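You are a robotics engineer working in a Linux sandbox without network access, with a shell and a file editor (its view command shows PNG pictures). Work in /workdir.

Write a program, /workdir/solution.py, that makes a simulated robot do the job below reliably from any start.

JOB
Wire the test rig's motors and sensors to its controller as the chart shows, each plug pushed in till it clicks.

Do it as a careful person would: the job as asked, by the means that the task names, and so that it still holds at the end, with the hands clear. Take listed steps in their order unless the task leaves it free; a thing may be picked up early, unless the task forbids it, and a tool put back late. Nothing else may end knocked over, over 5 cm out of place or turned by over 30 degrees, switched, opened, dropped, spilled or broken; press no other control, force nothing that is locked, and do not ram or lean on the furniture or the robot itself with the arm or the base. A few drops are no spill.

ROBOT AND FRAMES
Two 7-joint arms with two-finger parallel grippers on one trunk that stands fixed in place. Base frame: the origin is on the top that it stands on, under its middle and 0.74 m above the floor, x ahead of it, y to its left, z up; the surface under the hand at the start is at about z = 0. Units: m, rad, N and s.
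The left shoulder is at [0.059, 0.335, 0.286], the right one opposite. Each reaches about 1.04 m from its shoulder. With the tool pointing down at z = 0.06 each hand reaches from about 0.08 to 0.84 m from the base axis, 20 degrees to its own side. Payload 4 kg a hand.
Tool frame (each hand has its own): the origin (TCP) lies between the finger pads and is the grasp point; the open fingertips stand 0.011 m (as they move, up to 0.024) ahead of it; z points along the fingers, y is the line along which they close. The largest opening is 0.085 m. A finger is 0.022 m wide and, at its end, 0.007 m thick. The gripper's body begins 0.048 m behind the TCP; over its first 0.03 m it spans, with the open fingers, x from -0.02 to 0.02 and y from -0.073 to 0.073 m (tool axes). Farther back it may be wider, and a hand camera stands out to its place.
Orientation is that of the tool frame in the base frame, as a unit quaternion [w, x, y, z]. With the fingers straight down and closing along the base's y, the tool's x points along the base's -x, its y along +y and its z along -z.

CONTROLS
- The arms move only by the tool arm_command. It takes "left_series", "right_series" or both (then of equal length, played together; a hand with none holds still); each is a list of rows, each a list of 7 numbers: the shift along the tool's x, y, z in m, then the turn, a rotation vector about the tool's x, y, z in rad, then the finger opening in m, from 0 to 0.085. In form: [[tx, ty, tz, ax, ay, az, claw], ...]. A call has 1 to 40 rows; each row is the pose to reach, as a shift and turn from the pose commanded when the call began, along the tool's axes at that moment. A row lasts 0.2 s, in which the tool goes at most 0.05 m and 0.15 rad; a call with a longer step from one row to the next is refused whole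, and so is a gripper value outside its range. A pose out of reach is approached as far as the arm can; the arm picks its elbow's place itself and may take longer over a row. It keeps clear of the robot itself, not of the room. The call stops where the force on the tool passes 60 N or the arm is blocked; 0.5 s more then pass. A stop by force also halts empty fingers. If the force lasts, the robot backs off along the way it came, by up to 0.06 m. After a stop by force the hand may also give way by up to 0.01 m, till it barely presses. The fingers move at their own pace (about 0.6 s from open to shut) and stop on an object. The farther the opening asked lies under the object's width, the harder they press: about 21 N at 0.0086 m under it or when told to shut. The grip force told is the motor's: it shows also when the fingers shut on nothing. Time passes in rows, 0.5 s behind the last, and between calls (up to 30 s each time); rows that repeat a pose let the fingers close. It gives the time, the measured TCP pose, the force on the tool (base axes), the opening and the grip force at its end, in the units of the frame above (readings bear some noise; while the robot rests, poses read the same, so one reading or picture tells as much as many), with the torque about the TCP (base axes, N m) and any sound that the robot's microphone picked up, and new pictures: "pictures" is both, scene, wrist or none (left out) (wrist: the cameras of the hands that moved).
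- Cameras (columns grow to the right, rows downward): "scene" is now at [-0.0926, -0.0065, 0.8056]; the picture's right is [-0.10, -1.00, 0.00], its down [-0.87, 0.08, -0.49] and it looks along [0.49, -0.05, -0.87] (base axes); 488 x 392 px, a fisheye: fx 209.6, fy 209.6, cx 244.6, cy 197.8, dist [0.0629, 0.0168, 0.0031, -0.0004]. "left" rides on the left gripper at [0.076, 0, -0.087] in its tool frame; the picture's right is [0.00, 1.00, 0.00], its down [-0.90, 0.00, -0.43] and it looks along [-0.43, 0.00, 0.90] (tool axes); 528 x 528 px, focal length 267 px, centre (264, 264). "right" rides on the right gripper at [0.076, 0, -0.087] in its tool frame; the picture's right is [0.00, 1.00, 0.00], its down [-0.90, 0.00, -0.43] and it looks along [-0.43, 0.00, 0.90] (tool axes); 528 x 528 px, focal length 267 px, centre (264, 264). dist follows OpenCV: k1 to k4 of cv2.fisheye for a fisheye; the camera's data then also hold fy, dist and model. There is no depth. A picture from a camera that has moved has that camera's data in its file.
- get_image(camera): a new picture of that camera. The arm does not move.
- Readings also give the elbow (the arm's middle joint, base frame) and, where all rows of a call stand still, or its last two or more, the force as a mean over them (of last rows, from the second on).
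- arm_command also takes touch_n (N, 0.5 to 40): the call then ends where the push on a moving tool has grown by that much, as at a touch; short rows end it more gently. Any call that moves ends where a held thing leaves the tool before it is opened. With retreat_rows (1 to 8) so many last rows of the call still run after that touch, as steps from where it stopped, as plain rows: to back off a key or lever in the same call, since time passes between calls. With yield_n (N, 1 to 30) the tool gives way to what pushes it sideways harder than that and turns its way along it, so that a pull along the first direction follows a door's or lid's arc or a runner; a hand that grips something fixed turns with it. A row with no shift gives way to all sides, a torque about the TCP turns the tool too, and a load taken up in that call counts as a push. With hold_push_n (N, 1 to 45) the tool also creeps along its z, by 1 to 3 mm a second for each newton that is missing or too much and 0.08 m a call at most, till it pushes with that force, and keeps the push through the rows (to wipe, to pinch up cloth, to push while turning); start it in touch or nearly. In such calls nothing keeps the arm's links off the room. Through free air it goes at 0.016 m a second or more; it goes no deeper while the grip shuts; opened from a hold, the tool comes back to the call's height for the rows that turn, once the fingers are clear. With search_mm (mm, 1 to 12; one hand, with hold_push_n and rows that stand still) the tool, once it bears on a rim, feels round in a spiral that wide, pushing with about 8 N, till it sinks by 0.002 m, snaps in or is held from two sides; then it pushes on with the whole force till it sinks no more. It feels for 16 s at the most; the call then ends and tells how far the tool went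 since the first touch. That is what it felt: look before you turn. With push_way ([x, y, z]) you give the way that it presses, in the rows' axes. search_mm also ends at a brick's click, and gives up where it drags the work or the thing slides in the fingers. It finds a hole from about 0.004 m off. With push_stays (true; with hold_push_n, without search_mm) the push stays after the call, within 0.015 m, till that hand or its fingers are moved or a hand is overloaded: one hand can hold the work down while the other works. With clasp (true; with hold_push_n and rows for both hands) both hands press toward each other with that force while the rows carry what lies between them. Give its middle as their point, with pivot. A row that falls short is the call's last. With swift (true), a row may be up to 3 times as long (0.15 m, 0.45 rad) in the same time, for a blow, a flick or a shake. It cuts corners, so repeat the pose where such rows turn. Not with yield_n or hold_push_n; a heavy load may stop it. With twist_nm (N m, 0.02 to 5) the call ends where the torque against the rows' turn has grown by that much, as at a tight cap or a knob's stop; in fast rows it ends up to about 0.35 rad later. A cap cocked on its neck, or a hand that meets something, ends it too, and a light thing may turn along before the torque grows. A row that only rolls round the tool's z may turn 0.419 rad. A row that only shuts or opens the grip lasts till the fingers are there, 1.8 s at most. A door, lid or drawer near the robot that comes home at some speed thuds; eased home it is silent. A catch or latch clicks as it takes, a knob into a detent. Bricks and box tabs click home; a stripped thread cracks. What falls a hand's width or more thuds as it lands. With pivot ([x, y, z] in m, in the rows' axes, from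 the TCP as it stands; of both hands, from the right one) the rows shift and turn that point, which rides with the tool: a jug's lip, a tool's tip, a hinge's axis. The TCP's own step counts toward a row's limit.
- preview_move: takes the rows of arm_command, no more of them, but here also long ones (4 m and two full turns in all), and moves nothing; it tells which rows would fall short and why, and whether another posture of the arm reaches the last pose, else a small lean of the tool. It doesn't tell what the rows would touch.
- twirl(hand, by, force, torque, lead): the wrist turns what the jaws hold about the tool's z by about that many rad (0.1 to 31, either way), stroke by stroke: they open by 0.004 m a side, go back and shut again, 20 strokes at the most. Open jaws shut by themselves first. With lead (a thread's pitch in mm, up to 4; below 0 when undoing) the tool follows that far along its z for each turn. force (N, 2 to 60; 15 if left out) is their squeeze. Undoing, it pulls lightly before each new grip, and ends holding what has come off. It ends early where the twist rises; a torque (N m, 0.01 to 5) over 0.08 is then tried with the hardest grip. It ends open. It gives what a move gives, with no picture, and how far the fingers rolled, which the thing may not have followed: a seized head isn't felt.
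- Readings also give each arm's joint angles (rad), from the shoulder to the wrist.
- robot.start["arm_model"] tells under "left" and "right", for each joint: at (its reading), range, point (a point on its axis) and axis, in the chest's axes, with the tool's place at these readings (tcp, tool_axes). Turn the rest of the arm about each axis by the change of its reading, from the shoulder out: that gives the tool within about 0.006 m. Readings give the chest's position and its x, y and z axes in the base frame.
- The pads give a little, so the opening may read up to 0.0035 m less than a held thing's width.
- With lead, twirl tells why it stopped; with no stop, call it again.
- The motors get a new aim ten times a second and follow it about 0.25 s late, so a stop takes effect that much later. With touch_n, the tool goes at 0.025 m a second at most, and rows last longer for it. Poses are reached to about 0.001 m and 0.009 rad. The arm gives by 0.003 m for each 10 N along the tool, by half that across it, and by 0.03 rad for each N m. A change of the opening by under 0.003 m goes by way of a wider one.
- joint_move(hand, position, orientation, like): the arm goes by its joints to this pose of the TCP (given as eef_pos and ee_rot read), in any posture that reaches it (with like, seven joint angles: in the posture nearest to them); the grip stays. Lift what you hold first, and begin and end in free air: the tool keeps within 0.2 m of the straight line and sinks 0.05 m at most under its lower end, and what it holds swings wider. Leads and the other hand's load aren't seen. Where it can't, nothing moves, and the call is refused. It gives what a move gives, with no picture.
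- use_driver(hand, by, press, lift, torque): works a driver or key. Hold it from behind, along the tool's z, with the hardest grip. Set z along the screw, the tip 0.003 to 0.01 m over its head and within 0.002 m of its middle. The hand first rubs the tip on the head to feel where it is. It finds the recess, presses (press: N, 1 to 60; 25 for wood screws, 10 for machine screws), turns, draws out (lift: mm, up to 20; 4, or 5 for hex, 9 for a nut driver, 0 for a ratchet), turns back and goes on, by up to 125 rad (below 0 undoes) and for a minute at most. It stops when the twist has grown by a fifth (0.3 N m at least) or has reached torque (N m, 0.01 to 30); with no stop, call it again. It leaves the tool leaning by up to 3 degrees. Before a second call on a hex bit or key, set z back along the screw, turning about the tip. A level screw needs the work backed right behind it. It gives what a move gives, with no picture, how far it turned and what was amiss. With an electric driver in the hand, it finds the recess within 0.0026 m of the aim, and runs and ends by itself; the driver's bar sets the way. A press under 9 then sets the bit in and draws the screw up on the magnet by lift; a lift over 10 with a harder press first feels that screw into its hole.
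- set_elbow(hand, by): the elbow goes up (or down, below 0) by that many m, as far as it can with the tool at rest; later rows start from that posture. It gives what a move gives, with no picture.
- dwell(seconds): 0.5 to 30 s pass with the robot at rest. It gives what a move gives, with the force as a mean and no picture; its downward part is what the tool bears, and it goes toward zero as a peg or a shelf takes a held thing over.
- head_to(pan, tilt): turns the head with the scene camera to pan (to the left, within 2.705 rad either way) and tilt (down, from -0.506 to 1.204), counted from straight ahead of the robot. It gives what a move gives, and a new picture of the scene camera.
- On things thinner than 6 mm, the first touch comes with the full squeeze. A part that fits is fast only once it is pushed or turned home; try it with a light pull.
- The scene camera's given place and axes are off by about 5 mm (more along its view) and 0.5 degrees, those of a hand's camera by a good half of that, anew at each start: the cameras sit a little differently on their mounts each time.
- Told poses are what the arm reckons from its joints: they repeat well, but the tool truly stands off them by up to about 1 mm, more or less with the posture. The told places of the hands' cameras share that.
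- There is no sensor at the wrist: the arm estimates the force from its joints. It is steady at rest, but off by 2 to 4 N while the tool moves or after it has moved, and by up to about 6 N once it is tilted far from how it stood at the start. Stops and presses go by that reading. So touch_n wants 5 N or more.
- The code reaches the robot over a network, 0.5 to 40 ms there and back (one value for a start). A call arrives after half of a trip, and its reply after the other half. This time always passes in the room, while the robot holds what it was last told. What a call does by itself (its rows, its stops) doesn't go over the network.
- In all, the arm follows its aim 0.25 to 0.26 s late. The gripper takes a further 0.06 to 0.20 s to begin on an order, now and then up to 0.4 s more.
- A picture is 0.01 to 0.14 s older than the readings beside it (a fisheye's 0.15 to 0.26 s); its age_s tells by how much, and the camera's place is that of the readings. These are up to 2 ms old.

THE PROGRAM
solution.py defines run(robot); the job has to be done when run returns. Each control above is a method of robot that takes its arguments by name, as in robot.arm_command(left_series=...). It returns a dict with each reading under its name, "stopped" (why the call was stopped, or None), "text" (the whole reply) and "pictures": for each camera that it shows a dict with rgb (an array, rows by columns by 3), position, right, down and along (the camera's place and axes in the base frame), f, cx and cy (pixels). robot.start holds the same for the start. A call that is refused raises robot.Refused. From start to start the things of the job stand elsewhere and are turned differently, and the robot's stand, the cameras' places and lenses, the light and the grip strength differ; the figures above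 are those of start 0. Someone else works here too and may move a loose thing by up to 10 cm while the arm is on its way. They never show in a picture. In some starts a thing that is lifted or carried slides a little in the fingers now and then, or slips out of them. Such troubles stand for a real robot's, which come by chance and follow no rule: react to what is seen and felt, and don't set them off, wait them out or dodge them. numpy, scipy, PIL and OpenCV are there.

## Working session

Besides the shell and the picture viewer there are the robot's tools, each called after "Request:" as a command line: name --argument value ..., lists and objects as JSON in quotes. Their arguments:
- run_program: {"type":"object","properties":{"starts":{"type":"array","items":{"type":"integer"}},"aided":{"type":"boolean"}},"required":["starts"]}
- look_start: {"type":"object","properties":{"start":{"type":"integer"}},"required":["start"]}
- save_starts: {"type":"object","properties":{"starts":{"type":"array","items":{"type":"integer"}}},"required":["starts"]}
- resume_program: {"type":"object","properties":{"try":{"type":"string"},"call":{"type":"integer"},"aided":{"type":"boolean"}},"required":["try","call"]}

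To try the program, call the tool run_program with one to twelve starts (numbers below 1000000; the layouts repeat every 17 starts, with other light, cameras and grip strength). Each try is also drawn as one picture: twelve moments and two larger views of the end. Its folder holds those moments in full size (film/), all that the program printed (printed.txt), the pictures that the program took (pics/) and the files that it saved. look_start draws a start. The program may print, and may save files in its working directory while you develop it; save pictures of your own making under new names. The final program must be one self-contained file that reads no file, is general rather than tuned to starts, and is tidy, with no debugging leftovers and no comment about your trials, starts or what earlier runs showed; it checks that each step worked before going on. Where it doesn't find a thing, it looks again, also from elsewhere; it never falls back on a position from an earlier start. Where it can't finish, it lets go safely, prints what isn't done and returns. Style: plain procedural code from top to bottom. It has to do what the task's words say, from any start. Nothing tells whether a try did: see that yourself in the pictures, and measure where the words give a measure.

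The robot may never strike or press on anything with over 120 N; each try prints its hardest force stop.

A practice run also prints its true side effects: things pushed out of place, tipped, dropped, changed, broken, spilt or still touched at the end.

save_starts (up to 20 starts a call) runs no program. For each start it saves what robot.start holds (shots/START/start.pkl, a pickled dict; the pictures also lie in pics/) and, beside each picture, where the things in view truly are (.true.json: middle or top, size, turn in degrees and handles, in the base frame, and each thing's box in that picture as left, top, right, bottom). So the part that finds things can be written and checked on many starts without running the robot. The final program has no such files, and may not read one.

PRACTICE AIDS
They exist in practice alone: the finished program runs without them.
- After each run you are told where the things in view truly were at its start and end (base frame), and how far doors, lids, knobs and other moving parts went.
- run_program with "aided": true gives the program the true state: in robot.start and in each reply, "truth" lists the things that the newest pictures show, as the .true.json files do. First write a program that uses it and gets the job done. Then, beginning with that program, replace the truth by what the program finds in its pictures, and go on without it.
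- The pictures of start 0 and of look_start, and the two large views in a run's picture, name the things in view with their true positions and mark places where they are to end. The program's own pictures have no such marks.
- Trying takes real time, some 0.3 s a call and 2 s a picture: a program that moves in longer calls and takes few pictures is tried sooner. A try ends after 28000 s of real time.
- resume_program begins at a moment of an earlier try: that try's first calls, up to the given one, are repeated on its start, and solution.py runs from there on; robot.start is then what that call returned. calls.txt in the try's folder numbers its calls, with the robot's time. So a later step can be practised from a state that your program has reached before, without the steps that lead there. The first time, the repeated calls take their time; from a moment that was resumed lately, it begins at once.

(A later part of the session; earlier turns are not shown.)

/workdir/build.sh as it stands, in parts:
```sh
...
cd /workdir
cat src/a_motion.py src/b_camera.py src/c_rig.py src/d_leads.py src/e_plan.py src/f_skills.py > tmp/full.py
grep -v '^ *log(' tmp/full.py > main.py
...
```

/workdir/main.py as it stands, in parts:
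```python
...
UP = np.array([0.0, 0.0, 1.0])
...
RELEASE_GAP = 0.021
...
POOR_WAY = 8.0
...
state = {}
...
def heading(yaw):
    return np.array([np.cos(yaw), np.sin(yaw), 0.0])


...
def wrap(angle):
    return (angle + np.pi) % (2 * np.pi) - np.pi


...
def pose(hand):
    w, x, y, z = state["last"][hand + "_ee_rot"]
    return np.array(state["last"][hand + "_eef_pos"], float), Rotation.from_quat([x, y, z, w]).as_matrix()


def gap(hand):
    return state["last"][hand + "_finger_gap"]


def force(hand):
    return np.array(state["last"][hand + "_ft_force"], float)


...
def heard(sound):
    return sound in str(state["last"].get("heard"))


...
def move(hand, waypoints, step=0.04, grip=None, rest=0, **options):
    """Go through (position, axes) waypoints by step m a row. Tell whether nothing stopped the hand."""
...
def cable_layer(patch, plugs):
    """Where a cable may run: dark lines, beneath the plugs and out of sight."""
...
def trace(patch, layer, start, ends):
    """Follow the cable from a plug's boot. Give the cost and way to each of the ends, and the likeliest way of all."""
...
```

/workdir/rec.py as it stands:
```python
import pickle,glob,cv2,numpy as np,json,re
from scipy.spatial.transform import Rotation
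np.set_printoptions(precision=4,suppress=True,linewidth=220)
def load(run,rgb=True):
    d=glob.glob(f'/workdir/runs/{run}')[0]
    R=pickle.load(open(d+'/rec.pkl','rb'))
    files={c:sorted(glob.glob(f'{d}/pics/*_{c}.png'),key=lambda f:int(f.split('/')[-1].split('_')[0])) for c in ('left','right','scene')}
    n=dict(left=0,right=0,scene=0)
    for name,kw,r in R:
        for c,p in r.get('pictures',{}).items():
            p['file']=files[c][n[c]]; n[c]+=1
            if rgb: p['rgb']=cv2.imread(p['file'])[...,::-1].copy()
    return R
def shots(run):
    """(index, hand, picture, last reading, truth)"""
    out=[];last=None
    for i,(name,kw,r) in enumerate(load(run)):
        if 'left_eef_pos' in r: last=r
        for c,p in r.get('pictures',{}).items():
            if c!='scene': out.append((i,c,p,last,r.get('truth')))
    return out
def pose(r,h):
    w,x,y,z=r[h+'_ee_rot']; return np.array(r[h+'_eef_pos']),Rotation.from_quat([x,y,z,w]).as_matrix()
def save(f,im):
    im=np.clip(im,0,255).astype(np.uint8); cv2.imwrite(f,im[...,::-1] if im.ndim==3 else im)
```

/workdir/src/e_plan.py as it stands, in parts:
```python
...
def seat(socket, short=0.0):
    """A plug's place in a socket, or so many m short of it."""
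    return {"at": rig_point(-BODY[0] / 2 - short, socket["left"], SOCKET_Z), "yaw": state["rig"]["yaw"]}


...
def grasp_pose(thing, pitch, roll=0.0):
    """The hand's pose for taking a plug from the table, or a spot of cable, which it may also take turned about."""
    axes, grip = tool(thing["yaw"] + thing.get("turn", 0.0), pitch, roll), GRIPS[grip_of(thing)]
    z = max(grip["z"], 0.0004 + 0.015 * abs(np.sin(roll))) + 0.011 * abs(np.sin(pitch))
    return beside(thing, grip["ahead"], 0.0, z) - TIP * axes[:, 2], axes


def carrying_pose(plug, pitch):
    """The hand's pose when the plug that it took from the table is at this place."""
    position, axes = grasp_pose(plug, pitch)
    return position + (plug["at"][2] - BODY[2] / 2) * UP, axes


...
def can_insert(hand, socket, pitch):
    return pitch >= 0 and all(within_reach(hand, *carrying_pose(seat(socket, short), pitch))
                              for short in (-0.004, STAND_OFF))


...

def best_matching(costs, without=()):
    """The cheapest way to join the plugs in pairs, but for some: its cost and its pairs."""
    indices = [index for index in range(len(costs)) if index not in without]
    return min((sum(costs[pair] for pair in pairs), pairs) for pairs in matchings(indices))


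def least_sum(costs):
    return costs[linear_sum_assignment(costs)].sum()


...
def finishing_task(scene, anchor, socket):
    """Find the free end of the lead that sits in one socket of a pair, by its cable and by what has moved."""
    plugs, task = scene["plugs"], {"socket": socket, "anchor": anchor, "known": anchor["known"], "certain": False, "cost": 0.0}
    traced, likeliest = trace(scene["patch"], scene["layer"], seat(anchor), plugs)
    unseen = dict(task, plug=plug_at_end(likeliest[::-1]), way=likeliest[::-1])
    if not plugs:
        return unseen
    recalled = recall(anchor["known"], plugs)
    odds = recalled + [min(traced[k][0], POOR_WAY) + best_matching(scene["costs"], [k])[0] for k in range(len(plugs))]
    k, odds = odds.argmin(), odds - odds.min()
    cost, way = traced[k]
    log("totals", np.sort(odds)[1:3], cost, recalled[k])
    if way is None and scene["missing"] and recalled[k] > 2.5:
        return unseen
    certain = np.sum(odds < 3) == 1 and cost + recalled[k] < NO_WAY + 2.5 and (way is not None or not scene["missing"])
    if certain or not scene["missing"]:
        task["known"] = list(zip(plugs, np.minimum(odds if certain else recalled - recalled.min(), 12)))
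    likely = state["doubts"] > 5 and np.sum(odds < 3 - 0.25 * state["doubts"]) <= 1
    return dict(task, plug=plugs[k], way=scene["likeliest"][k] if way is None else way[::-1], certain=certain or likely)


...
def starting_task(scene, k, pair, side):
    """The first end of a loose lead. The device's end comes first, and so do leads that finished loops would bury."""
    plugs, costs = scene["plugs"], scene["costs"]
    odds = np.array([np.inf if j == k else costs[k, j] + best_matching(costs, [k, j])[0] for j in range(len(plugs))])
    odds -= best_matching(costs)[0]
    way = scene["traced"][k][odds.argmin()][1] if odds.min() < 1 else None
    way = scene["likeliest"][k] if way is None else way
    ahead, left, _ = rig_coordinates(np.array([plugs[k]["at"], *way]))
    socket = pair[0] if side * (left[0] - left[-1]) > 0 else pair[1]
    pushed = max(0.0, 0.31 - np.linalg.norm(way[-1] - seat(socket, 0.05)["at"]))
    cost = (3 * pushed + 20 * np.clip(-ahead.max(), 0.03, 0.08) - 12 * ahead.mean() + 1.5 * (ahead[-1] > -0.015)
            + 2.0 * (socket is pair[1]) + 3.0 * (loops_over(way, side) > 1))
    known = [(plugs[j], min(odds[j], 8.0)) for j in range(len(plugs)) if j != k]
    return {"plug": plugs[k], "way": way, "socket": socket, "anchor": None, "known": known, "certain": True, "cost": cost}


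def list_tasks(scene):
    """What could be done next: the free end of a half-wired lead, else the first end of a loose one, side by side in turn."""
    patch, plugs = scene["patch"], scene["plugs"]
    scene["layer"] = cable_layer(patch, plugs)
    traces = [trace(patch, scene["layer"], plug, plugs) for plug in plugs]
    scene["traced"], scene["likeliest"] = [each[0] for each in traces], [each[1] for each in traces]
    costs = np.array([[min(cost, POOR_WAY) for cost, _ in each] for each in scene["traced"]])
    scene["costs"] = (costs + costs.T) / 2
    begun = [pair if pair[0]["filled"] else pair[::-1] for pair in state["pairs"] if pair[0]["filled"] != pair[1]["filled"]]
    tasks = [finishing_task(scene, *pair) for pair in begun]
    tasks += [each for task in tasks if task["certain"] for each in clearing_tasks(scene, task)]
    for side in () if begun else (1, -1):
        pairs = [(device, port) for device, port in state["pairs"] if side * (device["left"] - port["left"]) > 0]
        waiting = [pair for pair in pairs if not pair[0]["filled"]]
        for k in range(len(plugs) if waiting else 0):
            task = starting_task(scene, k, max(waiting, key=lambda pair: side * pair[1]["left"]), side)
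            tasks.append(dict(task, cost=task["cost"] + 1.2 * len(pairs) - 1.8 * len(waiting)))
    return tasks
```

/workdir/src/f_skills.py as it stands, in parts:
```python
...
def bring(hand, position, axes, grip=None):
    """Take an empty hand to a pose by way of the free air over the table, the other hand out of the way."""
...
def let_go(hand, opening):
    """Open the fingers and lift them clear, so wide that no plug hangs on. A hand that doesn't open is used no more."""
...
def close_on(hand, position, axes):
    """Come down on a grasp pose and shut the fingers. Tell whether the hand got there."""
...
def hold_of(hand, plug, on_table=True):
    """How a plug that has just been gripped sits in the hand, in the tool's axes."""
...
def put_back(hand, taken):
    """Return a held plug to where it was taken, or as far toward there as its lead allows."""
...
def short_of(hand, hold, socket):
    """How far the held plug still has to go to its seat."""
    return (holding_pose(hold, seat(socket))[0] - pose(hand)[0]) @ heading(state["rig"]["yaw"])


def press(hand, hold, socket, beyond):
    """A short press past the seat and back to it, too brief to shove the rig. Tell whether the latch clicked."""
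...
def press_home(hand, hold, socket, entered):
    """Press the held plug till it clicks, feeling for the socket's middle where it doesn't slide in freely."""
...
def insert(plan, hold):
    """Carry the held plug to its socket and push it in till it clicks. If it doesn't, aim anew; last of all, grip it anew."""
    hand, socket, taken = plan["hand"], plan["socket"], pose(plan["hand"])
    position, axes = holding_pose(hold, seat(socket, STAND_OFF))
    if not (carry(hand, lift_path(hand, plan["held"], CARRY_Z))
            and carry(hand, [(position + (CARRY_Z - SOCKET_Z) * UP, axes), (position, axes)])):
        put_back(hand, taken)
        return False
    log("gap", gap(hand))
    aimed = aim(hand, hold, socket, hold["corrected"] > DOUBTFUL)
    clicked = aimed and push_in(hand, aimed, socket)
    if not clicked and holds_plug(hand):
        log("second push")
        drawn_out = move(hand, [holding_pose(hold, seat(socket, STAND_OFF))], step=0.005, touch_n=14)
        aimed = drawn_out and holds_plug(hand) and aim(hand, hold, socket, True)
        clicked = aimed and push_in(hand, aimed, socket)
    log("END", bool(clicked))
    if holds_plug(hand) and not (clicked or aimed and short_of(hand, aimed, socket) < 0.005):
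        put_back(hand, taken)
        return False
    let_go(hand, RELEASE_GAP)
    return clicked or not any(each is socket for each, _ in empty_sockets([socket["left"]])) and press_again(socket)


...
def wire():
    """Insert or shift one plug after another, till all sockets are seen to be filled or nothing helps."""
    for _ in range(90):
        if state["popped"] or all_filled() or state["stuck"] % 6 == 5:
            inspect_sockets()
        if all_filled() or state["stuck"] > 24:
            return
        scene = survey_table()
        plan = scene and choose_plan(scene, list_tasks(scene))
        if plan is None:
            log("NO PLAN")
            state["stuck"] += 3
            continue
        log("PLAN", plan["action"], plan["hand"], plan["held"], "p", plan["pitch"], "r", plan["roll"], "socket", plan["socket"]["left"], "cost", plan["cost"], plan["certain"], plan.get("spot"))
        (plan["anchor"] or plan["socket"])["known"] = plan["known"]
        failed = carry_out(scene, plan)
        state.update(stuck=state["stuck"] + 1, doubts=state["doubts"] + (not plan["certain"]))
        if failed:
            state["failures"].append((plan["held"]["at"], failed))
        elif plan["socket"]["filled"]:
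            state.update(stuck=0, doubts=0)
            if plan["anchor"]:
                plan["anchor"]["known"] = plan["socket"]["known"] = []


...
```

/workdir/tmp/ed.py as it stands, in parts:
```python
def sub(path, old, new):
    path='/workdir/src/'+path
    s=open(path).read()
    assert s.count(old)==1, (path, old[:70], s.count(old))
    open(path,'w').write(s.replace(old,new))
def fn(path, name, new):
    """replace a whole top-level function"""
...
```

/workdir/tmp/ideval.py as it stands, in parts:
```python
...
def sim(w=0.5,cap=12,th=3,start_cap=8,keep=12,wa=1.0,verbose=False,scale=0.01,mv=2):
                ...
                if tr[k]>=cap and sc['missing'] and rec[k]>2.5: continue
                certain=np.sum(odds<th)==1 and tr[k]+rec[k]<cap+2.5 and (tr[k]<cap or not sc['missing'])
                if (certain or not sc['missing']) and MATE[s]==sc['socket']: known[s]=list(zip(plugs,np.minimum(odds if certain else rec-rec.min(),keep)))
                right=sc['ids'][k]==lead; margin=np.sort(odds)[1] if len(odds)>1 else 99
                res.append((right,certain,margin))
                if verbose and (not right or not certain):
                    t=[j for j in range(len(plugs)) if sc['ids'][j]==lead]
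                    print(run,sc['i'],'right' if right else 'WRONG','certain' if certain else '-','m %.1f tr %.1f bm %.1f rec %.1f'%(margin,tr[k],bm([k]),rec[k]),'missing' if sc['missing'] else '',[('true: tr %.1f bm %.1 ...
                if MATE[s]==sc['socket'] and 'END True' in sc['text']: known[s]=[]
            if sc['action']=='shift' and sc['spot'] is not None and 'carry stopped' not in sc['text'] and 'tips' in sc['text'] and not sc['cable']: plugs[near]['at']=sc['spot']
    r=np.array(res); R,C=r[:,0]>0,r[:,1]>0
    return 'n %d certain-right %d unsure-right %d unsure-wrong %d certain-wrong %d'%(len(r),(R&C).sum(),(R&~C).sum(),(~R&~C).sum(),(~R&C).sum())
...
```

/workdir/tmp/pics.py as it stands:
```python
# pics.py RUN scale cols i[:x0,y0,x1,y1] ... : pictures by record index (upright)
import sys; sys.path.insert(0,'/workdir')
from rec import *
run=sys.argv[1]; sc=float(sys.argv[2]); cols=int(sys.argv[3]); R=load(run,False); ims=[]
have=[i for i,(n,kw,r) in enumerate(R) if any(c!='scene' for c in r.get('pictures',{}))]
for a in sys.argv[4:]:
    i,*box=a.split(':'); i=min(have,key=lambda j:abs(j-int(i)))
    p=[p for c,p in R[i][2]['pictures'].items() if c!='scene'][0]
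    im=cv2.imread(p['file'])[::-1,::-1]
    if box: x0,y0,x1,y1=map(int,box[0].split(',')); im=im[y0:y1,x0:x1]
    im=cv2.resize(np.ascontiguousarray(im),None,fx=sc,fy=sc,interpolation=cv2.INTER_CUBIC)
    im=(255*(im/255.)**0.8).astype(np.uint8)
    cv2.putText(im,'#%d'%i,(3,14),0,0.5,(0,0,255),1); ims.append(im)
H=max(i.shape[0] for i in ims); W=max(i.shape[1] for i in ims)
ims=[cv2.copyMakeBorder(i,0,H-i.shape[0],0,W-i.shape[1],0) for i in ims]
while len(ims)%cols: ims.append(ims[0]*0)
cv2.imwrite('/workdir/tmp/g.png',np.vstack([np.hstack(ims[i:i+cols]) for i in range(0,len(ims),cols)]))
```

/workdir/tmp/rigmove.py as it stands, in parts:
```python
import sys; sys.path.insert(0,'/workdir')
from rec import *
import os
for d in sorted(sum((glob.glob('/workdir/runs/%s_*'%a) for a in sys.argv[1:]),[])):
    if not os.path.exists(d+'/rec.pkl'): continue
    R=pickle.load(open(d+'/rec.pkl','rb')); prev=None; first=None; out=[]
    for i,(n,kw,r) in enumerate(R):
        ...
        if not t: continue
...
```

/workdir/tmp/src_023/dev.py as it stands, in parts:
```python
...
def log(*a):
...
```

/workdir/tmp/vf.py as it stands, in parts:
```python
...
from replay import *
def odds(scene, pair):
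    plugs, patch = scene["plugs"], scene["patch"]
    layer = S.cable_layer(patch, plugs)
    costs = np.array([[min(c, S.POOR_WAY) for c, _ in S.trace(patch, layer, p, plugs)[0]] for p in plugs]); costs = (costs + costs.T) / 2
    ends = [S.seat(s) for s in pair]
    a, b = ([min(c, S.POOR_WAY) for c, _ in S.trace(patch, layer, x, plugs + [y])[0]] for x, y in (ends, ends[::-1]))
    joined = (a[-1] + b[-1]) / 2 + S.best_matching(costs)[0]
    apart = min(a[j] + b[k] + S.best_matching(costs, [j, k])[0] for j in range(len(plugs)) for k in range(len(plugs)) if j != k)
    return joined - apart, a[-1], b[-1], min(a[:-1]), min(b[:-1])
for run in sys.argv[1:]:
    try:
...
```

```bash
cd /workdir/tmp && cp -r ../src src_026 && cat > e27.py <<'EOF'
from ed import *
P, F = 'e_plan.py', 'f_skills.py'
sub(P, '''def best_matching(costs, without=()):''', '''def follow_cables(patch, plugs):
    """A scene in which the cable has been traced from each plug to each other one."""
    layer = cable_layer(patch, plugs)
    traces = [trace(patch, layer, plug, plugs) for plug in plugs]
    costs = np.array([[min(cost, POOR_WAY) for cost, _ in each[0]] for each in traces])
    return {"patch": patch, "plugs": plugs, "layer": layer, "costs": (costs + costs.T) / 2,
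            "traced": [each[0] for each in traces], "likeliest": [each[1] for each in traces]}


def best_matching(costs, without=()):''')
sub(P, '''def least_sum(costs):''', '''def end_odds(scene, traced):
    """The odds against each plug being the end of a traced cable, seeing that the others have to make pairs."""
    return np.array([min(cost, POOR_WAY) + best_matching(scene["costs"], [k])[0] for k, (cost, _) in enumerate(traced)])


def two_leads(scene, anchor, socket):
    """Whether the cables show that the plugs in a pair of sockets are not one lead's. Note which plug may be the right one."""
    scene = follow_cables(scene["patch"], scene["plugs"] + [seat(socket)])
    odds = end_odds(scene, trace(scene["patch"], scene["layer"], seat(anchor), scene["plugs"])[0])
    odds -= odds.min()
    log("CHECK", odds[-1])
    if odds[-1] > 3.5:
        anchor["known"] = list(zip(scene["plugs"], np.minimum(odds, POOR_WAY)))
    return odds[-1] > 3.5


def least_sum(costs):''')
sub(P, '''    odds = recalled + [min(traced[k][0], POOR_WAY) + best_matching(scene["costs"], [k])[0] for k in range(len(plugs))]
''', '''    odds = recalled + end_odds(scene, traced)
''')
sub(P, '''    patch, plugs = scene["patch"], scene["plugs"]
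    scene["layer"] = cable_layer(patch, plugs)
    traces = [trace(patch, scene["layer"], plug, plugs) for plug in plugs]
    scene["traced"], scene["likeliest"] = [each[0] for each in traces], [each[1] for each in traces]
    costs = np.array([[min(cost, POOR_WAY) for cost, _ in each] for each in scene["traced"]])
    scene["costs"] = (costs + costs.T) / 2
    begun''', '''    scene.update(follow_cables(scene["patch"], scene["plugs"]))
    begun''')
sub(P, '''for k in range(len(plugs) if waiting else 0):''', '''for k in range(len(scene["plugs"]) if waiting else 0):''')
sub(P, '''for task in tasks if task["certain"] for each in clearing_tasks''', '''for task in tasks for each in clearing_tasks''')
fn(F, 'press_again', '''def grip_seated(socket):
    """Grip a plug that stands in its socket. Give the hand, and its pose for laying the plug down in front; or None."""
    for hand, pitch in ((hand, pitch) for pitch in PITCHES for hand in state["hands"] if can_insert(hand, socket, pitch)):
        position, axes = carrying_pose(seat(socket, 0.003), pitch)
        if bring(hand, position + 0.06 * UP, axes, RELEASE_GAP) and close_on(hand, position, axes):
            return hand, grasp_pose(seat(socket, 0.09), pitch)
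    return None, None


def press_again(socket):
    """Press a plug that stands in its socket. Tell whether it clicked; if it never has, lay it down."""
    hand, in_front = grip_seated(socket)
    if hand is None:
        return False
    hold = hold_of(hand, seat(socket, 0.003), False)
    loose = short_of(hand, hold, socket) > 0.004
    clicked = gap(hand) > 0.014 and (press(hand, hold, socket, 0.007) or loose and press_home(hand, hold, socket, False))
    if clicked or socket["filled"]:
        let_go(hand, RELEASE_GAP)
    else:
        put_back(hand, in_front)
    return clicked


def unplug(socket):
    """Draw a wrong plug straight out of its socket and lay it down."""
    hand, in_front = grip_seated(socket)
    if hand is None:
        return
    position, axes = pose(hand)
    move(hand, [(position - 0.02 * heading(state["rig"]["yaw"]), axes)], step=0.01)
    log("UNPLUG", heard("pop"), gap(hand), force(hand))
    if heard("pop"):
        socket["filled"] = state["popped"] = False
        put_back(hand, in_front)
    else:
        let_go(hand, RELEASE_GAP)
''')
sub(F, '''    for _ in range(90):
        if state["popped"]''', '''    finished = None
    for _ in range(90):
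        if state["popped"]''')
sub(F, '''        plan = scene and choose_plan''', '''        if scene and finished and all(socket["filled"] for socket in finished) and two_leads(scene, *finished):
            unplug(finished[1])
            state["stuck"] += 3
            continue
        finished = None
        plan = scene and choose_plan''')
sub(F, '''                plan["anchor"]["known"] = plan["socket"]["known"] = []
''', '''                finished = plan["anchor"], plan["socket"]
                plan["anchor"]["known"] = plan["socket"]["known"] = []
''')
EOF
cat ed.py; python3 e27.py; cat > x_wrong.py <<'EOF'

_finishing_task = finishing_task
def finishing_task(scene, anchor, socket):
    task = _finishing_task(scene, anchor, socket)
    n = sum(s["filled"] for s in state["sockets"])
    if n in (1, 5) and not state.get(("wronged", n)):
        others = [k for k, p in enumerate(scene["plugs"]) if p is not task["plug"] and abs(wrap(p["yaw"] - task["plug"]["yaw"])) < 1.2]
        if others:
            k = min(others, key=lambda k: np.linalg.norm(scene["plugs"][k]["at"] - task["plug"]["at"]))
            if state.get("wrong_at") is not None:
                k = min(range(len(scene["plugs"])), key=lambda k: np.linalg.norm(scene["plugs"][k]["at"] - state["wrong_at"]["at"]))
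            state["wrong_at"] = scene["plugs"][k]
            log("WRONG ON PURPOSE", scene["plugs"][k])
            return dict(task, plug=scene["plugs"][k], way=scene["likeliest"][k], certain=True)
    return task
_two_leads = two_leads
def two_leads(scene, anchor, socket):
    n = sum(s["filled"] for s in state["sockets"])
    state[("wronged", n - 1)] = True; state["wrong_at"] = None
    return _two_leads(scene, anchor, socket)
EOF
cd .. && cat build.sh && ./build.sh tmp/x_wrong.py && python3 -c "import solution"; cat tmp/vf_a.txt tmp/vf_b.txt | sort -k5 -n -r | head -8; pgrep -f vf.py
```

```text
def sub(path, old, new):
    path='/workdir/src/'+path
    s=open(path).read()
    assert s.count(old)==1, (path, old[:70], s.count(old))
    open(path,'w').write(s.replace(old,new))
def fn(path, name, new):
    """replace a whole top-level function"""
    import re
    path='/workdir/src/'+path
    s=open(path).read()
    a=s.index('\ndef %s('%name)+1
    m=re.search(r'\n\n\n(?=def |# -----)',s[a:])
    b=a+m.start()+1 if m else len(s)
    open(path,'w').write(s[:a]+new.strip('\n')+'\n'+s[b:] if new.strip() else s[:a]+s[b+2:])
#!/bin/bash
# main.py = final form (no log lines); solution.py = with logs + recording harness. "./build.sh final" installs main.py.
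cd /workdir
cat src/a_motion.py src/b_camera.py src/c_rig.py src/d_leads.py src/e_plan.py src/f_skills.py > tmp/full.py
grep -v '^ *log(' tmp/full.py > main.py
python -c "import main"
if [ "$1" = final ]; then cp main.py solution.py; else
(cat tmp/full.py; echo "_WATCH=('find_mount','press_again')"; cat src/dev.py; [ -n "$1" ] && cat "$1") > solution.py
fi
python -c "import solution"
021_start71 338 6 False 6.4 8.0 8.0 1.6 8.0
020_start54 176 6 False 4.5 8.0 8.0 1.5 8.0
025_start120 94 8 False 1.6 8.0 2.0 1.5 2.0
024_start103 93 8 False 1.2 8.0 1.9 1.6 1.7
023_start101 121 6 False 0.5 2.2 2.1 1.5 0.9
021_start81 174 4 False 0.4 1.8 1.8 0.7 1.3
025_start106 174 6 False 0.3 2.4 2.5 0.8 1.4
022_start81 195 4 False 0.3 1.6 1.7 0.6 1.3
13420
13422
```

```bash
cd /workdir/tmp && pkill -f vf.py; cat > e28.py <<'EOF'
from ed import *
P, F = 'e_plan.py', 'f_skills.py'
fn(P, 'end_odds', '''def partner_odds(scene, k):
    """The odds against each plug being the other end of one plug's lead, seeing that the rest have to make pairs too."""
    costs = scene["costs"]
    odds = np.array([np.inf if j == k else costs[k, j] + best_matching(costs, [k, j])[0] for j in range(len(costs))])
    return odds - best_matching(costs)[0]
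''')
fn(P, 'two_leads', '''def two_leads(scene, anchor, socket):
    """Whether the cables show that the plugs in a pair of sockets are not one lead's. Note which may be the right one."""
    plugs = scene["plugs"] + [seat(socket)]
    odds = partner_odds(follow_cables(scene["patch"], plugs + [seat(anchor)]), len(plugs))[:-1]
    log("CHECK", odds[-1])
    if odds[-1] > 4:
        anchor["known"] = list(zip(plugs, np.minimum(odds, POOR_WAY)))
    return odds[-1] > 4
''')
sub(P, '''    odds = recalled + end_odds(scene, traced)
''', '''    odds = recalled + [min(traced[k][0], POOR_WAY) + best_matching(scene["costs"], [k])[0] for k in range(len(plugs))]
''')
sub(P, '''    plugs, costs = scene["plugs"], scene["costs"]
    odds = np.array([np.inf if j == k else costs[k, j] + best_matching(costs, [k, j])[0] for j in range(len(plugs))])
    odds -= best_matching(costs)[0]
''', '''    plugs, odds = scene["plugs"], partner_odds(scene, k)
''')
EOF
python3 e28.py; cd ..; ./build.sh tmp/x_wrong.py; cd tmp
python3 - <<'EOF'
s=open('vf.py').read()
a=s.index('def odds'); b=s.index('for run in')
s=s[:a]+'''def odds(scene, pair):
    plugs = scene["plugs"] + [S.seat(pair[1])]
    return S.partner_odds(S.follow_cables(scene["patch"], plugs + [S.seat(pair[0])]), len(plugs))[-2:-1]
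'''+s[b:]
open('vf.py','w').write(s)
EOF
L=$(cat vf_a.txt vf_b.txt | sort -k5 -n -r | head -14 | cut -d' ' -f1 | sort -u); A=$(echo "$L" | awk 'NR%2'); B=$(echo "$L" | awk 'NR%2==0')
export OMP_NUM_THREADS=1; python3 vf.py 026_start139 $A > vf_c.txt & python3 vf.py $B > vf_d.txt; wait; cat vf_c.txt vf_d.txt | sort -k5 -n -r | head
```

```text
026_start139 261 8 False 10.8
021_start71 338 6 False 6.7
020_start54 176 6 False 5.4
025_start120 94 8 False 1.0
024_start103 93 8 False 0.6
021_start81 174 4 False 0.3
025_start106 174 6 False 0.2
023_start101 121 6 False 0.2
020_start64 168 4 False 0.2
024_start94 127 6 False 0.1
```

Request:
run_program --starts '[139,129,130,132,133,136]' --aided true

```text
start 139: the program ran to its end; ended at 996 s after 514 calls; force stops 0; side effects: none; picture: runs/027_start139/film.png
truly, at the start (base frame, m): black lead middle [0.166, 0.038, 0.003]; lead plug middle [0.202, 0.256, 0.007], turned -9.0 degrees; lead plug middle [0.13, -0.181, 0.007], turned 171.0 degrees; black lead middle [0.233, 0.103, 0.003]; lead plug middle [0.243, 0.324, 0.007], turned -3.0 degrees; lead plug middle [0.223, -0.119, 0.007], turned 177.0 degrees; black lead middle [0.269, 0.052, 0.003]; lead plug middle [0.277, 0.273, 0.007], turned -2.0 degrees; lead plug middle [0.261, -0.169, 0.007], turned 178.0 degrees; black lead middle [0.333, 0.166, 0.004]; lead plug middle [0.352, 0.386, 0.007], turned -5.0 degrees; lead plug middle [0.316, -0.054, 0.007], turned 175.0 degrees; black lead middle [0.333, 0.009, 0.004]; lead plug middle [0.344, 0.228, 0.007], turned -7.0 degrees; lead plug middle [0.32, -0.212, 0.007], turned 175.0 degrees; test rig middle [0.436, 0.014, 0.043], turned -89.0 degrees
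truly, at the end (base frame, m): black lead middle [0.263, 0.171, 0.023]; lead plug middle [0.363, 0.279, 0.035], turned -89.0 degrees; black lead middle [0.259, -0.058, 0.017]; black lead middle [0.298, -0.107, 0.02]; lead plug middle [0.368, -0.251, 0.036], turned -91.0 degrees; black lead middle [0.272, 0.118, 0.014]; lead plug middle [0.364, 0.199, 0.036], turned -89.0 degrees; black lead middle [0.318, -0.047, 0.027]

start 129: the program ran to its end; ended at 893 s after 461 calls; force stops 0; side effects: none; picture: runs/027_start129/film.png
truly, at the start (base frame, m): black lead middle [0.127, -0.02, 0.003]; lead plug middle [0.137, 0.201, 0.007], turned -3.0 degrees; lead plug middle [0.117, -0.242, 0.007], turned 177.0 degrees; black lead middle [0.231, 0.022, 0.003]; lead plug middle [0.267, 0.239, 0.007], turned -8.0 degrees; lead plug middle [0.194, -0.195, 0.007], turned 177.0 degrees; black lead middle [0.297, -0.183, 0.004]; lead plug middle [0.329, 0.035, 0.007], turned -7.0 degrees; lead plug middle [0.277, -0.402, 0.007], turned -178.0 degrees; black lead middle [0.229, -0.096, 0.003]; lead plug middle [0.268, 0.122, 0.007], turned -10.0 degrees; lead plug middle [0.186, -0.313, 0.007], turned 167.0 degrees; black lead middle [0.296, -0.077, 0.003]; lead plug middle [0.296, 0.142, 0.007], turned -8.0 degrees; lead plug middle [0.298, -0.298, 0.007], turned 173.0 degrees; wiring chart middle [0.59, -0.074, 0.133], turned -91.0 degrees
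truly, at the end (base frame, m): black lead middle [0.233, 0.055, 0.017]; lead plug middle [0.334, 0.169, 0.036], turned -88.0 degrees; lead plug middle [0.339, -0.063, 0.036], turned -90.0 degrees; black lead middle [0.231, -0.172, 0.017]; lead plug middle [0.34, -0.13, 0.036], turned -87.0 degrees; lead plug middle [0.343, -0.231, 0.036], turned -89.0 degrees; black lead middle [0.255, -0.18, 0.019]; lead plug middle [0.341, -0.162, 0.036], turned -89.0 degrees; lead plug middle [0.344, -0.296, 0.036], turned -90.0 degrees; black lead middle [0.253, -0.214, 0.017]; lead plug middle [0.34, -0.096, 0.036], turned -89.0 degrees; lead plug middle [0.344, -0.361, 0.036], turned -90.0 degrees; black lead middle [0.238, -0.006, 0.015]; lead plug middle [0.335, 0.089, 0.036], turned -88.0 degrees; lead plug middle [0.338, -0.03, 0.036], turned -88.0 degrees

start 130: the program ran to its end; ended at 1226 s after 655 calls; force stops 0; side effects: none; picture: runs/027_start130/film.png
truly, at the start (base frame, m): black lead middle [0.185, -0.141, 0.003]; lead plug middle [0.196, 0.08, 0.007], turned -3.0 degrees; lead plug middle [0.174, -0.362, 0.007], turned 177.0 degrees; black lead middle [0.245, 0.024, 0.003]; lead plug middle [0.261, 0.245, 0.007], turned -4.0 degrees; lead plug middle [0.228, -0.197, 0.007], turned 176.0 degrees; black lead middle [0.286, -0.113, 0.003]; lead plug middle [0.276, 0.108, 0.007], turned 3.0 degrees; lead plug middle [0.296, -0.335, 0.007], turned -175.0 degrees; black lead middle [0.303, -0.041, 0.003]; lead plug middle [0.302, 0.18, 0.007], turned 0.0 degrees; lead plug middle [0.304, -0.263, 0.007], turned -179.0 degrees; black lead middle [0.354, -0.034, 0.003]; lead plug middle [0.36, 0.187, 0.007], turned -2.0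 degrees; lead plug middle [0.347, -0.256, 0.007], turned 178.0 degrees; test rig middle [0.454, -0.064, 0.043], turned -88.0 degrees
truly, at the end (base frame, m): black lead middle [0.275, 0.078, 0.018]; lead plug middle [0.374, 0.198, 0.036], turned -87.0 degrees; lead plug middle [0.382, -0.034, 0.036], turned -88.0 degrees; black lead middle [0.296, -0.105, 0.018]; lead plug middle [0.384, -0.099, 0.036], turned -89.0 degrees; lead plug middle [0.386, -0.201, 0.036], turned -91.0 degrees; black lead middle [0.296, -0.213, 0.021]; lead plug middle [0.383, -0.066, 0.036], turned -88.0 degrees; lead plug middle [0.391, -0.331, 0.036], turned -88.0 degrees; black lead middle [0.28, 0.025, 0.014]; lead plug middle [0.377, 0.118, 0.036], turned -88.0 degrees; lead plug middle [0.381, -0.001, 0.036], turned -85.0 degrees; black lead middle [0.306, -0.149, 0.016]; lead plug middle [0.385, -0.132, 0.036], turned -91.0 degrees; lead plug middle [0.39, -0.266, 0.036], turned -89.0 degrees

start 132: the program ran to its end; ended at 1319 s after 720 calls; force stops 0; side effects: none; picture: runs/027_start132/film.png
truly, at the start (base frame, m): black lead middle [0.208, -0.038, 0.003]; lead plug middle [0.215, 0.181, 0.007], turned -4.0 degrees; lead plug middle [0.216, -0.258, 0.007], turned -176.0 degrees; black lead middle [0.191, 0.065, 0.005]; lead plug middle [0.156, 0.283, 0.007], turned 9.0 degrees; lead plug middle [0.238, -0.149, 0.007], turned -157.0 degrees; black lead middle [0.285, 0.091, 0.003]; lead plug middle [0.291, -0.13, 0.007], turned -177.0 degrees; black lead middle [0.259, 0.001, 0.003]; lead plug middle [0.245, 0.222, 0.007], turned 10.0 degrees; lead plug middle [0.252, -0.22, 0.007], turned 177.0 degrees; black lead middle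 [0.337, -0.008, 0.003]; lead plug middle [0.325, 0.213, 0.007], turned 3.0 degrees; lead plug middle [0.35, -0.229, 0.007], turned -177.0 degrees; wiring chart middle [0.629, 0.06, 0.133], turned -89.0 degrees; test rig middle [0.455, 0.023, 0.043], turned -89.0 degrees
truly, at the end (base frame, m): black lead middle [0.289, -0.063, 0.035]; lead plug middle [0.347, 0.027, 0.036], turned -89.0 degrees; black lead middle [0.289, 0.133, 0.034]; lead plug middle [0.349, 0.06, 0.036], turned 91.0 degrees; black lead middle [0.248, 0.112, 0.016]; lead plug middle [0.345, 0.212, 0.036], turned -88.0 degrees; lead plug middle [0.348, 0.093, 0.036], turned -87.0 degrees; black lead middle [0.247, -0.036, 0.014]; lead plug middle [0.35, -0.006, 0.036], turned -90.0 degrees; black lead middle [0.266, -0.058, 0.019]; lead plug middle [0.351, -0.039, 0.036], turned -90.0 degrees

start 133: the program ran to its end; ended at 1002 s after 529 calls; force stops 0; side effects: none; picture: runs/027_start133/film.png
truly, at the start (base frame, m): black lead middle [0.155, -0.022, 0.003]; lead plug middle [0.129, 0.198, 0.007], turned 7.0 degrees; lead plug middle [0.18, -0.242, 0.007], turned -173.0 degrees; black lead middle [0.243, 0.04, 0.003]; lead plug middle [0.248, 0.261, 0.007], turned -1.0 degrees; lead plug middle [0.239, -0.181, 0.007], turned 179.0 degrees; black lead middle [0.318, -0.141, 0.004]; lead plug middle [0.372, 0.073, 0.007], turned -21.0 degrees; lead plug middle [0.291, -0.36, 0.007], turned 175.0 degrees; black lead middle [0.315, -0.168, 0.003]; lead plug middle [0.31, 0.044, 0.007], turned -18.0 degrees; lead plug middle [0.346, -0.383, 0.007], turned -179.0 degrees; black lead middle [0.347, -0.033, 0.003]; lead plug middle [0.364, 0.187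, 0.007], turned -12.0 degrees; lead plug middle [0.325, -0.252, 0.007], turned 169.0 degrees; test rig middle [0.464, 0.003, 0.043], turned -90.0 degrees
truly, at the end (base frame, m): black lead middle [0.291, 0.157, 0.018]; lead plug middle [0.393, 0.267, 0.036], turned -89.0 degrees; lead plug middle [0.397, 0.035, 0.036], turned -89.0 degrees; black lead middle [0.303, -0.131, 0.022]; lead plug middle [0.398, 0.002, 0.036], turned -89.0 degrees; lead plug middle [0.401, -0.263, 0.036], turned -90.0 degrees; black lead middle [0.287, -0.069, 0.016]; lead plug middle [0.397, -0.031, 0.036], turned -90.0 degrees; lead plug middle [0.4, -0.133, 0.036], turned -89.0 degrees; black lead middle [0.302, 0.08, 0.018]; lead plug middle [0.395, 0.187, 0.036], turned -88.0 degrees; lead plug middle [0.397, 0.067, 0.036], turned -87.0 degrees; black lead middle [0.301, -0.11, 0.019]; lead plug middle [0.397, -0.064, 0.036], turned -90.0 degrees; lead plug middle [0.402, -0.198, 0.036], turned -89.0 degrees

start 136: the program ran to its end; ended at 1215 s after 611 calls; force stops 0; side effects: rig2 lead is still touched; picture: runs/027_start136/film.png
truly, at the start (base frame, m): black lead middle [0.16, -0.123, 0.003]; lead plug middle [0.088, 0.084, 0.007], turned 16.0 degrees; black lead middle [0.15, 0.028, 0.004]; lead plug middle [0.184, 0.243, 0.007], turned 2.0 degrees; lead plug middle [0.102, -0.185, 0.007], turned 178.0 degrees; black lead middle [0.217, 0.031, 0.003]; lead plug middle [0.22, 0.253, 0.007], turned -1.0 degrees; black lead middle [0.242, -0.035, 0.003]; lead plug middle [0.244, 0.187, 0.007], turned -1.0 degrees; black lead middle [0.286, -0.038, 0.003]; lead plug middle [0.281, 0.184, 0.007], turned 1.0 degrees; lead plug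 middle [0.291, -0.259, 0.007], turned -179.0 degrees; wiring chart middle [0.582, -0.005, 0.133], turned -88.0 degrees; test rig middle [0.401, -0.029, 0.043], turned -92.0 degrees; cleaning caddy middle [0.33, 0.485, 0.023], turned -90.0 degrees
truly, at the end (base frame, m): black lead middle [0.232, -0.143, 0.02]; lead plug middle [0.331, -0.027, 0.036], turned -92.0 degrees; lead plug middle [0.321, -0.291, 0.036], turned -97.0 degrees; black lead middle [0.547, 0.197, 0.454]; lead plug middle [0.572, 0.227, 0.489], turned -99.0 degrees; lead plug middle [0.577, 0.2, 0.257], turned -117.0 degrees; black lead middle [0.221, -0.083, 0.016]; lead plug middle [0.33, -0.06, 0.036], turned -93.0 degrees; lead plug middle [0.327, -0.162, 0.036], turned -92.0 degrees; black lead middle [0.212, -0.161, 0.018]; lead plug middle [0.325, -0.227, 0.036], turned -93.0 degrees; black lead middle [0.235, 0.069, 0.019]; lead plug middle [0.337, 0.158, 0.036], turned -92.0 degrees; lead plug middle [0.333, 0.038, 0.036], turned -91.0 degrees
Not done: the lead for row 2 of the chart is not plugged in at both ends.
```

```bash
cd /workdir && python3 tmp/verify.py 027; python3 tmp/rigmove.py 027; for r in runs/027_*; do echo $r; grep -E "CHECK|UNPLUG|END|NO PLAN|JAMMED|HOOKED" $r/log.txt | cut -c1-90 | tr '\n' ';' | sed 's/END True/E/g; s/ t[0-9]*//g'; echo; done
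```

```text
027_start129 OK  depth -70.5 res -1.0..0.7
027_start130 OK  depth -71.3 res -1.1..0.8
027_start132 OK  depth -71.2 res -2.0..0.9
027_start133 OK  depth -71.6 res -1.5..1.4
027_start136 BAD [['1', 'RNG'], ['2', '3'], ['2', 'TCH'], ['3', 'COL'], ['WHL', 'A']] depth -96.3 res -115.9..28.6
027_start139 OK  depth -70.3 res -0.4..0.5
027_start132 total [-35.   6.   5.] ['#377-378 [-35.   6.   5.]']
runs/027_start129
#46 E;#68 E;#74 CHECK 13.0261;#80 UNPLUG True 0.0152 [ 2.2 -0.7 -1.4];#119 E;#126 CHECK 0.0000;#177 E;#204 E;#210 CHECK 0.0000;#227 E;#253 E;#266 CHECK 7.0598;#271 UNPLUG True 0.0152 [ 0.4 -2.6 -3.2];#305 E;#318 CHECK 0.0000;#336 E;#360 E;#366 CHECK 0.0000;#385 E;#445 E;
runs/027_start130
#45 E;#70 E;#77 CHECK 14.2354;#83 UNPLUG True 0.0148 [0.7 0.8 0.4];#110 E;#116 CHECK 0.0000;#132 E;#169 E;#176 CHECK 0.0000;#194 E;#220 E;#227 CHECK 14.2622;#234 UNPLUG True 0.0151 [ 2.3  1.8 -0.6];#263 E;#269 CHECK 0.0000;#294 E;#352 E;#359 CHECK 0.0000;#527 E;#533 CHECK 0.0000;#587 E;#593 CHECK 0.0000;#613 E;#638 E;
runs/027_start132
#47 E;#69 E;#75 CHECK 13.8686;#81 UNPLUG True 0.0153 [0.4 2.3 1.2];#106 E;#112 CHECK 0.0000;#127 E;#152 E;#158 CHECK 0.0000;#173 E;#198 E;#204 CHECK 12.1109;#209 UNPLUG True 0.0153 [1.2 1.1 0. ];#234 E;#241 CHECK 0.0000;#259 E;#282 E;#288 CHECK 0.0000;#305 E;#703 E;
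runs/027_start133
#48 E;#74 E;#81 CHECK 13.6330;#90 UNPLUG True 0.0151 [-0.9  0.3  0.8];#130 E;#136 CHECK 0.0000;#151 E;#179 E;#185 CHECK 0.0000;#201 E;#230 E;#237 CHECK 11.9296;#242 UNPLUG True 0.0151 [ 1.1  0.5 -0.4];#289 E;#295 CHECK 0.0000;#318 END False;#427 E;#465 E;#471 CHECK 0.0000;#487 E;#513 E;
runs/027_start136
#46 E;#71 E;#77 CHECK 14.0164;#82 UNPLUG True 0.0152 [2.  1.2 0.5];#108 E;#114 CHECK 0.0000;#130 E;#154 E;#161 CHECK 0.0000;#177 E;#205 E;#218 CHECK 7.2193;#223 UNPLUG True 0.0152 [0.5 1.7 0.4];#257 E;#271 CHECK 0.0000;#290 E;#322 E;#335 CHECK 0.0000;#573 E;#579 CHECK 0.0000;#593 NO PLAN;#595 NO PLAN;#597 NO PLAN;#599 NO PLAN;#601 NO PLAN;#603 NO PLAN;#605 NO PLAN;#607 NO PLAN;
runs/027_start139
#47 E;#73 E;#80 CHECK 12.9343;#88 UNPLUG True 0.0148 [-0.1  0.8 -1.1];#133 E;#139 CHECK 0.0000;#161 E;#200 E;#206 CHECK 0.0000;#227 E;#252 E;#258 CHECK 8.7997;#264 UNPLUG True 0.0151 [-1.  -0.7  1.5];#292 E;#299 CHECK 0.0000;#318 E;#405 E;#412 CHECK 0.0000;#432 E;#497 E;
```

```bash
cd /workdir && python3 tmp/lg.py 027_start136 330 612 | cut -c1-420
```

```text
CHECK .
#336 shift left [.145 -.147 .002] 1.53 by:cable turn:3.1 p . r . s .265 c 10.2 T [.262 -.079] .64 | 1/2 | 1/2 | 1/2 | gap 0.0030 tips 0.0007 | carry stopped [.127 -.187 .044] .003 [3.1 2. -1.60]
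#359 shift left [.196 -.184 .002] 1.88 by:cable turn:3.1 p . r . s .265 c 13.2 T [.261 -.08] .64 | 1/2 | 1/2 | 1/2 | 1/2 | gap 0.0027 tips 0.0003 | carry stopped [.165 -.208 .045] .003 [4.6 -.4 .5]
#382 shift left [.19 -.185 .002] 1.59 by:cable turn:3.1 p . r . s .265 c 13.1 T [.262 -.074] .64 | 1/2 | 1/2 | 1/2 | 1/2 | gap 0.0027 tips -0.0001 | carry stopped [.163 -.21 .044] .003 [4.7 2.70 2.30]
#405 shift left [.185 -.189 .002] 1.38 by:cable turn:3.1 p . r . s .265 c 12.5 T [.264 -.068] .64 | 1/2 | 1/2 | 1/2 | 1/2 | gap 0.0027 tips 0.0005 | carry stopped [.165 -.209 .041] .003 [2.40 5.4 -2.20]
#428 shift left [.182 -.189 .002] 1.26 by:cable turn:3.1 p . r . s .265 c 13.2 T [.264 -.066] .64 | 1/2 | 1/2 | 1/2 | 0/2 | gap 0.0027 tips 0.0006 | carry stopped [.176 -.208 .029] .003 [2.20 3. -.9]
#460 shift left [.181 -.189 .002] 1.28 by:cable turn:3.1 p . r . s .265 c 13.5 T [.264 -.065] .64 | 1/2 | 1/2 | 1/2 | 0/2 | gap 0.0027 tips 0.0005 | carry stopped [.177 -.208 .027] .003 [2.50 5.6 -2.70]
#485 shift left [.183 -.181 .002] 1.13 by:cable turn:3.1 p . r . s .265 c 14.4 T [.265 -.063] .64 | 1/2 | 1/2 | 1/2 | 0/2 | gap 0.0027 tips 0.0014 | carry stopped [.178 -.197 .028] .003 [3.8 5.3 -1.20]
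#508 shift left [.246 -.078 .002] .65 by:cable turn:. p . r . s .265 c 12.2 T [.265 -.015] . | 1/2 | 1/2 | 1/2 | 0/2 | cl 1.56 | gap 0.0030 tips 0.0007 | carry stopped [.24 -.08 .027] .003 [2.80 3. -.1]
#532 shift left [.245 -.081 .002] .76 by:cable turn:. p . r . s .265 c 13.4 T [.264 -.017] . | 1/2 | 1/2 | 1/2 | 0/2 | cl 1.34 | gap 0.0030 tips 0.0004 | *pop* | empty -. T -.001 .
#556 insert left [.158 .012] .68 p .08 r . s -. c .089 T | 4/3 | tot [5.3 5.3] 2.70 . | p-.318T | ok | CHECK .
#581 shift right [.16 -.134] .8 by:boot p -.15 r -.1 s .265 c 7.8 T [.145 .046] 1.92 | 3/2 | cl none | NO PLAN | NO PLAN | NO PLAN | NO PLAN | NO PLAN | NO PLAN | NO PLAN | NO PLAN | 0/2 | 0/2 | 0/2 | 4/2 | 3/2 | 3/2 | 3/2 | 3/2 | 3/2
```

```bash
cd /workdir && python3 tmp/lg.py 027_start132 300 720 | cut -c1-420
```

```text
p1.44T | ok
#313 shift left [.302 -.103] -1.10 by:boot p .08 r . s .034 c 1.14 T [.302 -.058] -1.41 | tot [] .93 . | cl .4 | gap 0.0037 tips 0.0072
#329 insert left [.298 -.075] -1.45 p .08 r . s .034 c .116 T | tot [] 2.62 . | cl .4 | fit 1.00 .34 3.1 | unfit hold .34 | cl .67 | fit 4.6 .4 2.84 | unfit hold .4 | *thud*
#358 insert left [.29 -.065] -1.77 p .08 r . s .034 c .4 T | tot [] 8.6 . | cl 1.40
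#364 shift left [.29 -.065] -1.75 by:boot p .08 r . s .034 c .97 T [.275 .085] -2.82 | tot [] 9.0 . | cl .196 | gap 0.0071 tips 0.0047
#390 insert left [.163 .054] -1.86 p .08 r . s .034 c .089 T | board [-31.7 -36.0] 4.4 | tot [] 12.0 . | cl .295 | gap 0.0129 tips 0.0045 | fit 2.00 .4 2.29 | unfit hold .398 | cl .49 | gap 0.0133 tips 0.0067 | fit 2.40 -.02 2.77 | unfit hold -.019
#428 insert left [.158 .057] -2.02 p .08 r . s .034 c .89 T | tot [] 12.0 . | cl .295 | gap 0.0129 tips 0.0052 | fit 1.80 .38 2.39 | unfit hold .379 | cl .72 | gap 0.0129 tips 0.0073 | fit 3.0 -.04 2.77 | unfit hold -.037
#451 insert left [.159 .062] -2.13 p .08 r . s .034 c 1.76 T | tot [] 12.0 . | cl .295 | gap 0.0133 tips 0.0048 | fit 1.40 .48 2.40 | unfit hold .475
#465 insert left [.158 .063] -2.14 p .08 r . s .034 c 2.61 T | tot [] 12.0 . | cl .321 | gap 0.0133 tips 0.0050 | fit .2 .46 2.62 | unfit hold .458
#478 insert left [.158 .066] -2.16 p .08 r . s .034 c 3.5 T | tot [] 12.0 . | cl .348 | gap 0.0129 tips 0.0045 | fit .6 .46 2.49 | unfit hold .464
#493 insert left [.158 .066] -2.17 p .08 r . s .034 c 4.2 T | tot [] 12.0 . | cl .312 | gap 0.0133 tips 0.0046 | fit 1.60 .48 2.53 | unfit hold .486
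#507 insert left [.157 .068] -2.20 p .08 r . s .034 c 5.0 T | tot [] 12.0 . | cl .357 | gap 0.0129 tips 0.0046 | fit 1.00 .46 2.55 | unfit hold .463
#532 shift left [.155 .069] -2.23 by:boot p .08 r . s .034 c .87 T [.231 .099] -1.95 | tot [] 12.0 . | cl .17 | gap 0.0133 tips 0.0045
#546 shift left [.159 .074] -2.25 by:boot p .08 r . s .034 c 1.55 T [.114 .059] -2.43 | tot [] 12.0 . | cl .196 | gap 0.0082 tips 0.0045
#561 insert left [.147 .062] -2.22 p .08 r . s .034 c 5.1 T | tot [] 12.0 . | cl .33 | gap 0.0133 tips 0.0043 | fit 1.60 .5 2.49 | unfit hold .498
#575 shift left [.147 .065] -2.27 by:boot p .08 r . s .034 c 2.04 T [.237 .005] -2.81 | tot [] 12.0 . | gap 0.0129 tips 0.0046
#589 shift left [.148 .07] -2.33 by:boot p .08 r . s .034 c 2.65 T [.163 .025] -2.68 | tot [] 12.0 . | gap 0.0129 tips 0.0047
#605 shift left [.149 .074] -2.34 by:boot p .08 r . s .034 c 3.3 T [.149 .029] -2.70 | tot [] 12.0 . | gap 0.0129 tips 0.0046
#628 insert left [.15 .073] -2.27 p .08 r . s .034 c 5.0 T | tot [] 12.0 . | cl 1.26 | gap 0.0133 tips 0.0048 | fit .8 .48 2.73 | unfit hold .478
#643 shift left [.151 .076] -2.33 by:boot p .08 r . s .034 c 4.1 T [.151 .031] -2.70 | tot [] 12.0 . | gap 0.0133 tips 0.0043
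#659 insert left [.15 .079] -2.42 p .08 r . s .034 c 2.70 T | tot [] 12.0 . | cl 1.31 | gap 0.0133 tips 0.0047 | righting 1 T | gap 0.0075 tips 0.0034
#687 insert left [.175 .076] -1.60 p .08 r . s .034 c .4 T | tot [] 12.0 . | cl .4 | gap 0.0160 tips 0.0058 | gap 0.0156 | roll .04 | p-.94T | ok
```

```bash
cd /workdir && python3 tmp/pics.py 027_start136 1.3 3 329:0,100,528,450 352:0,100,528,450 524:0,100,528,450 554:0,100,528,450 579:0,100,528,450 591:0,100,528,450; cp tmp/g.png tmp/g1.png; python3 tmp/pics.py 027_start132 1.3 3 311:0,100,528,450 327:0,100,528,450 356:0,100,528,450 388:0,100,528,450 392:90,100,440,450 398:90,100,440,450 534:90,100,440,450 577:90,100,440,450 712:0,100,528,450
```

```text
(no output)
```

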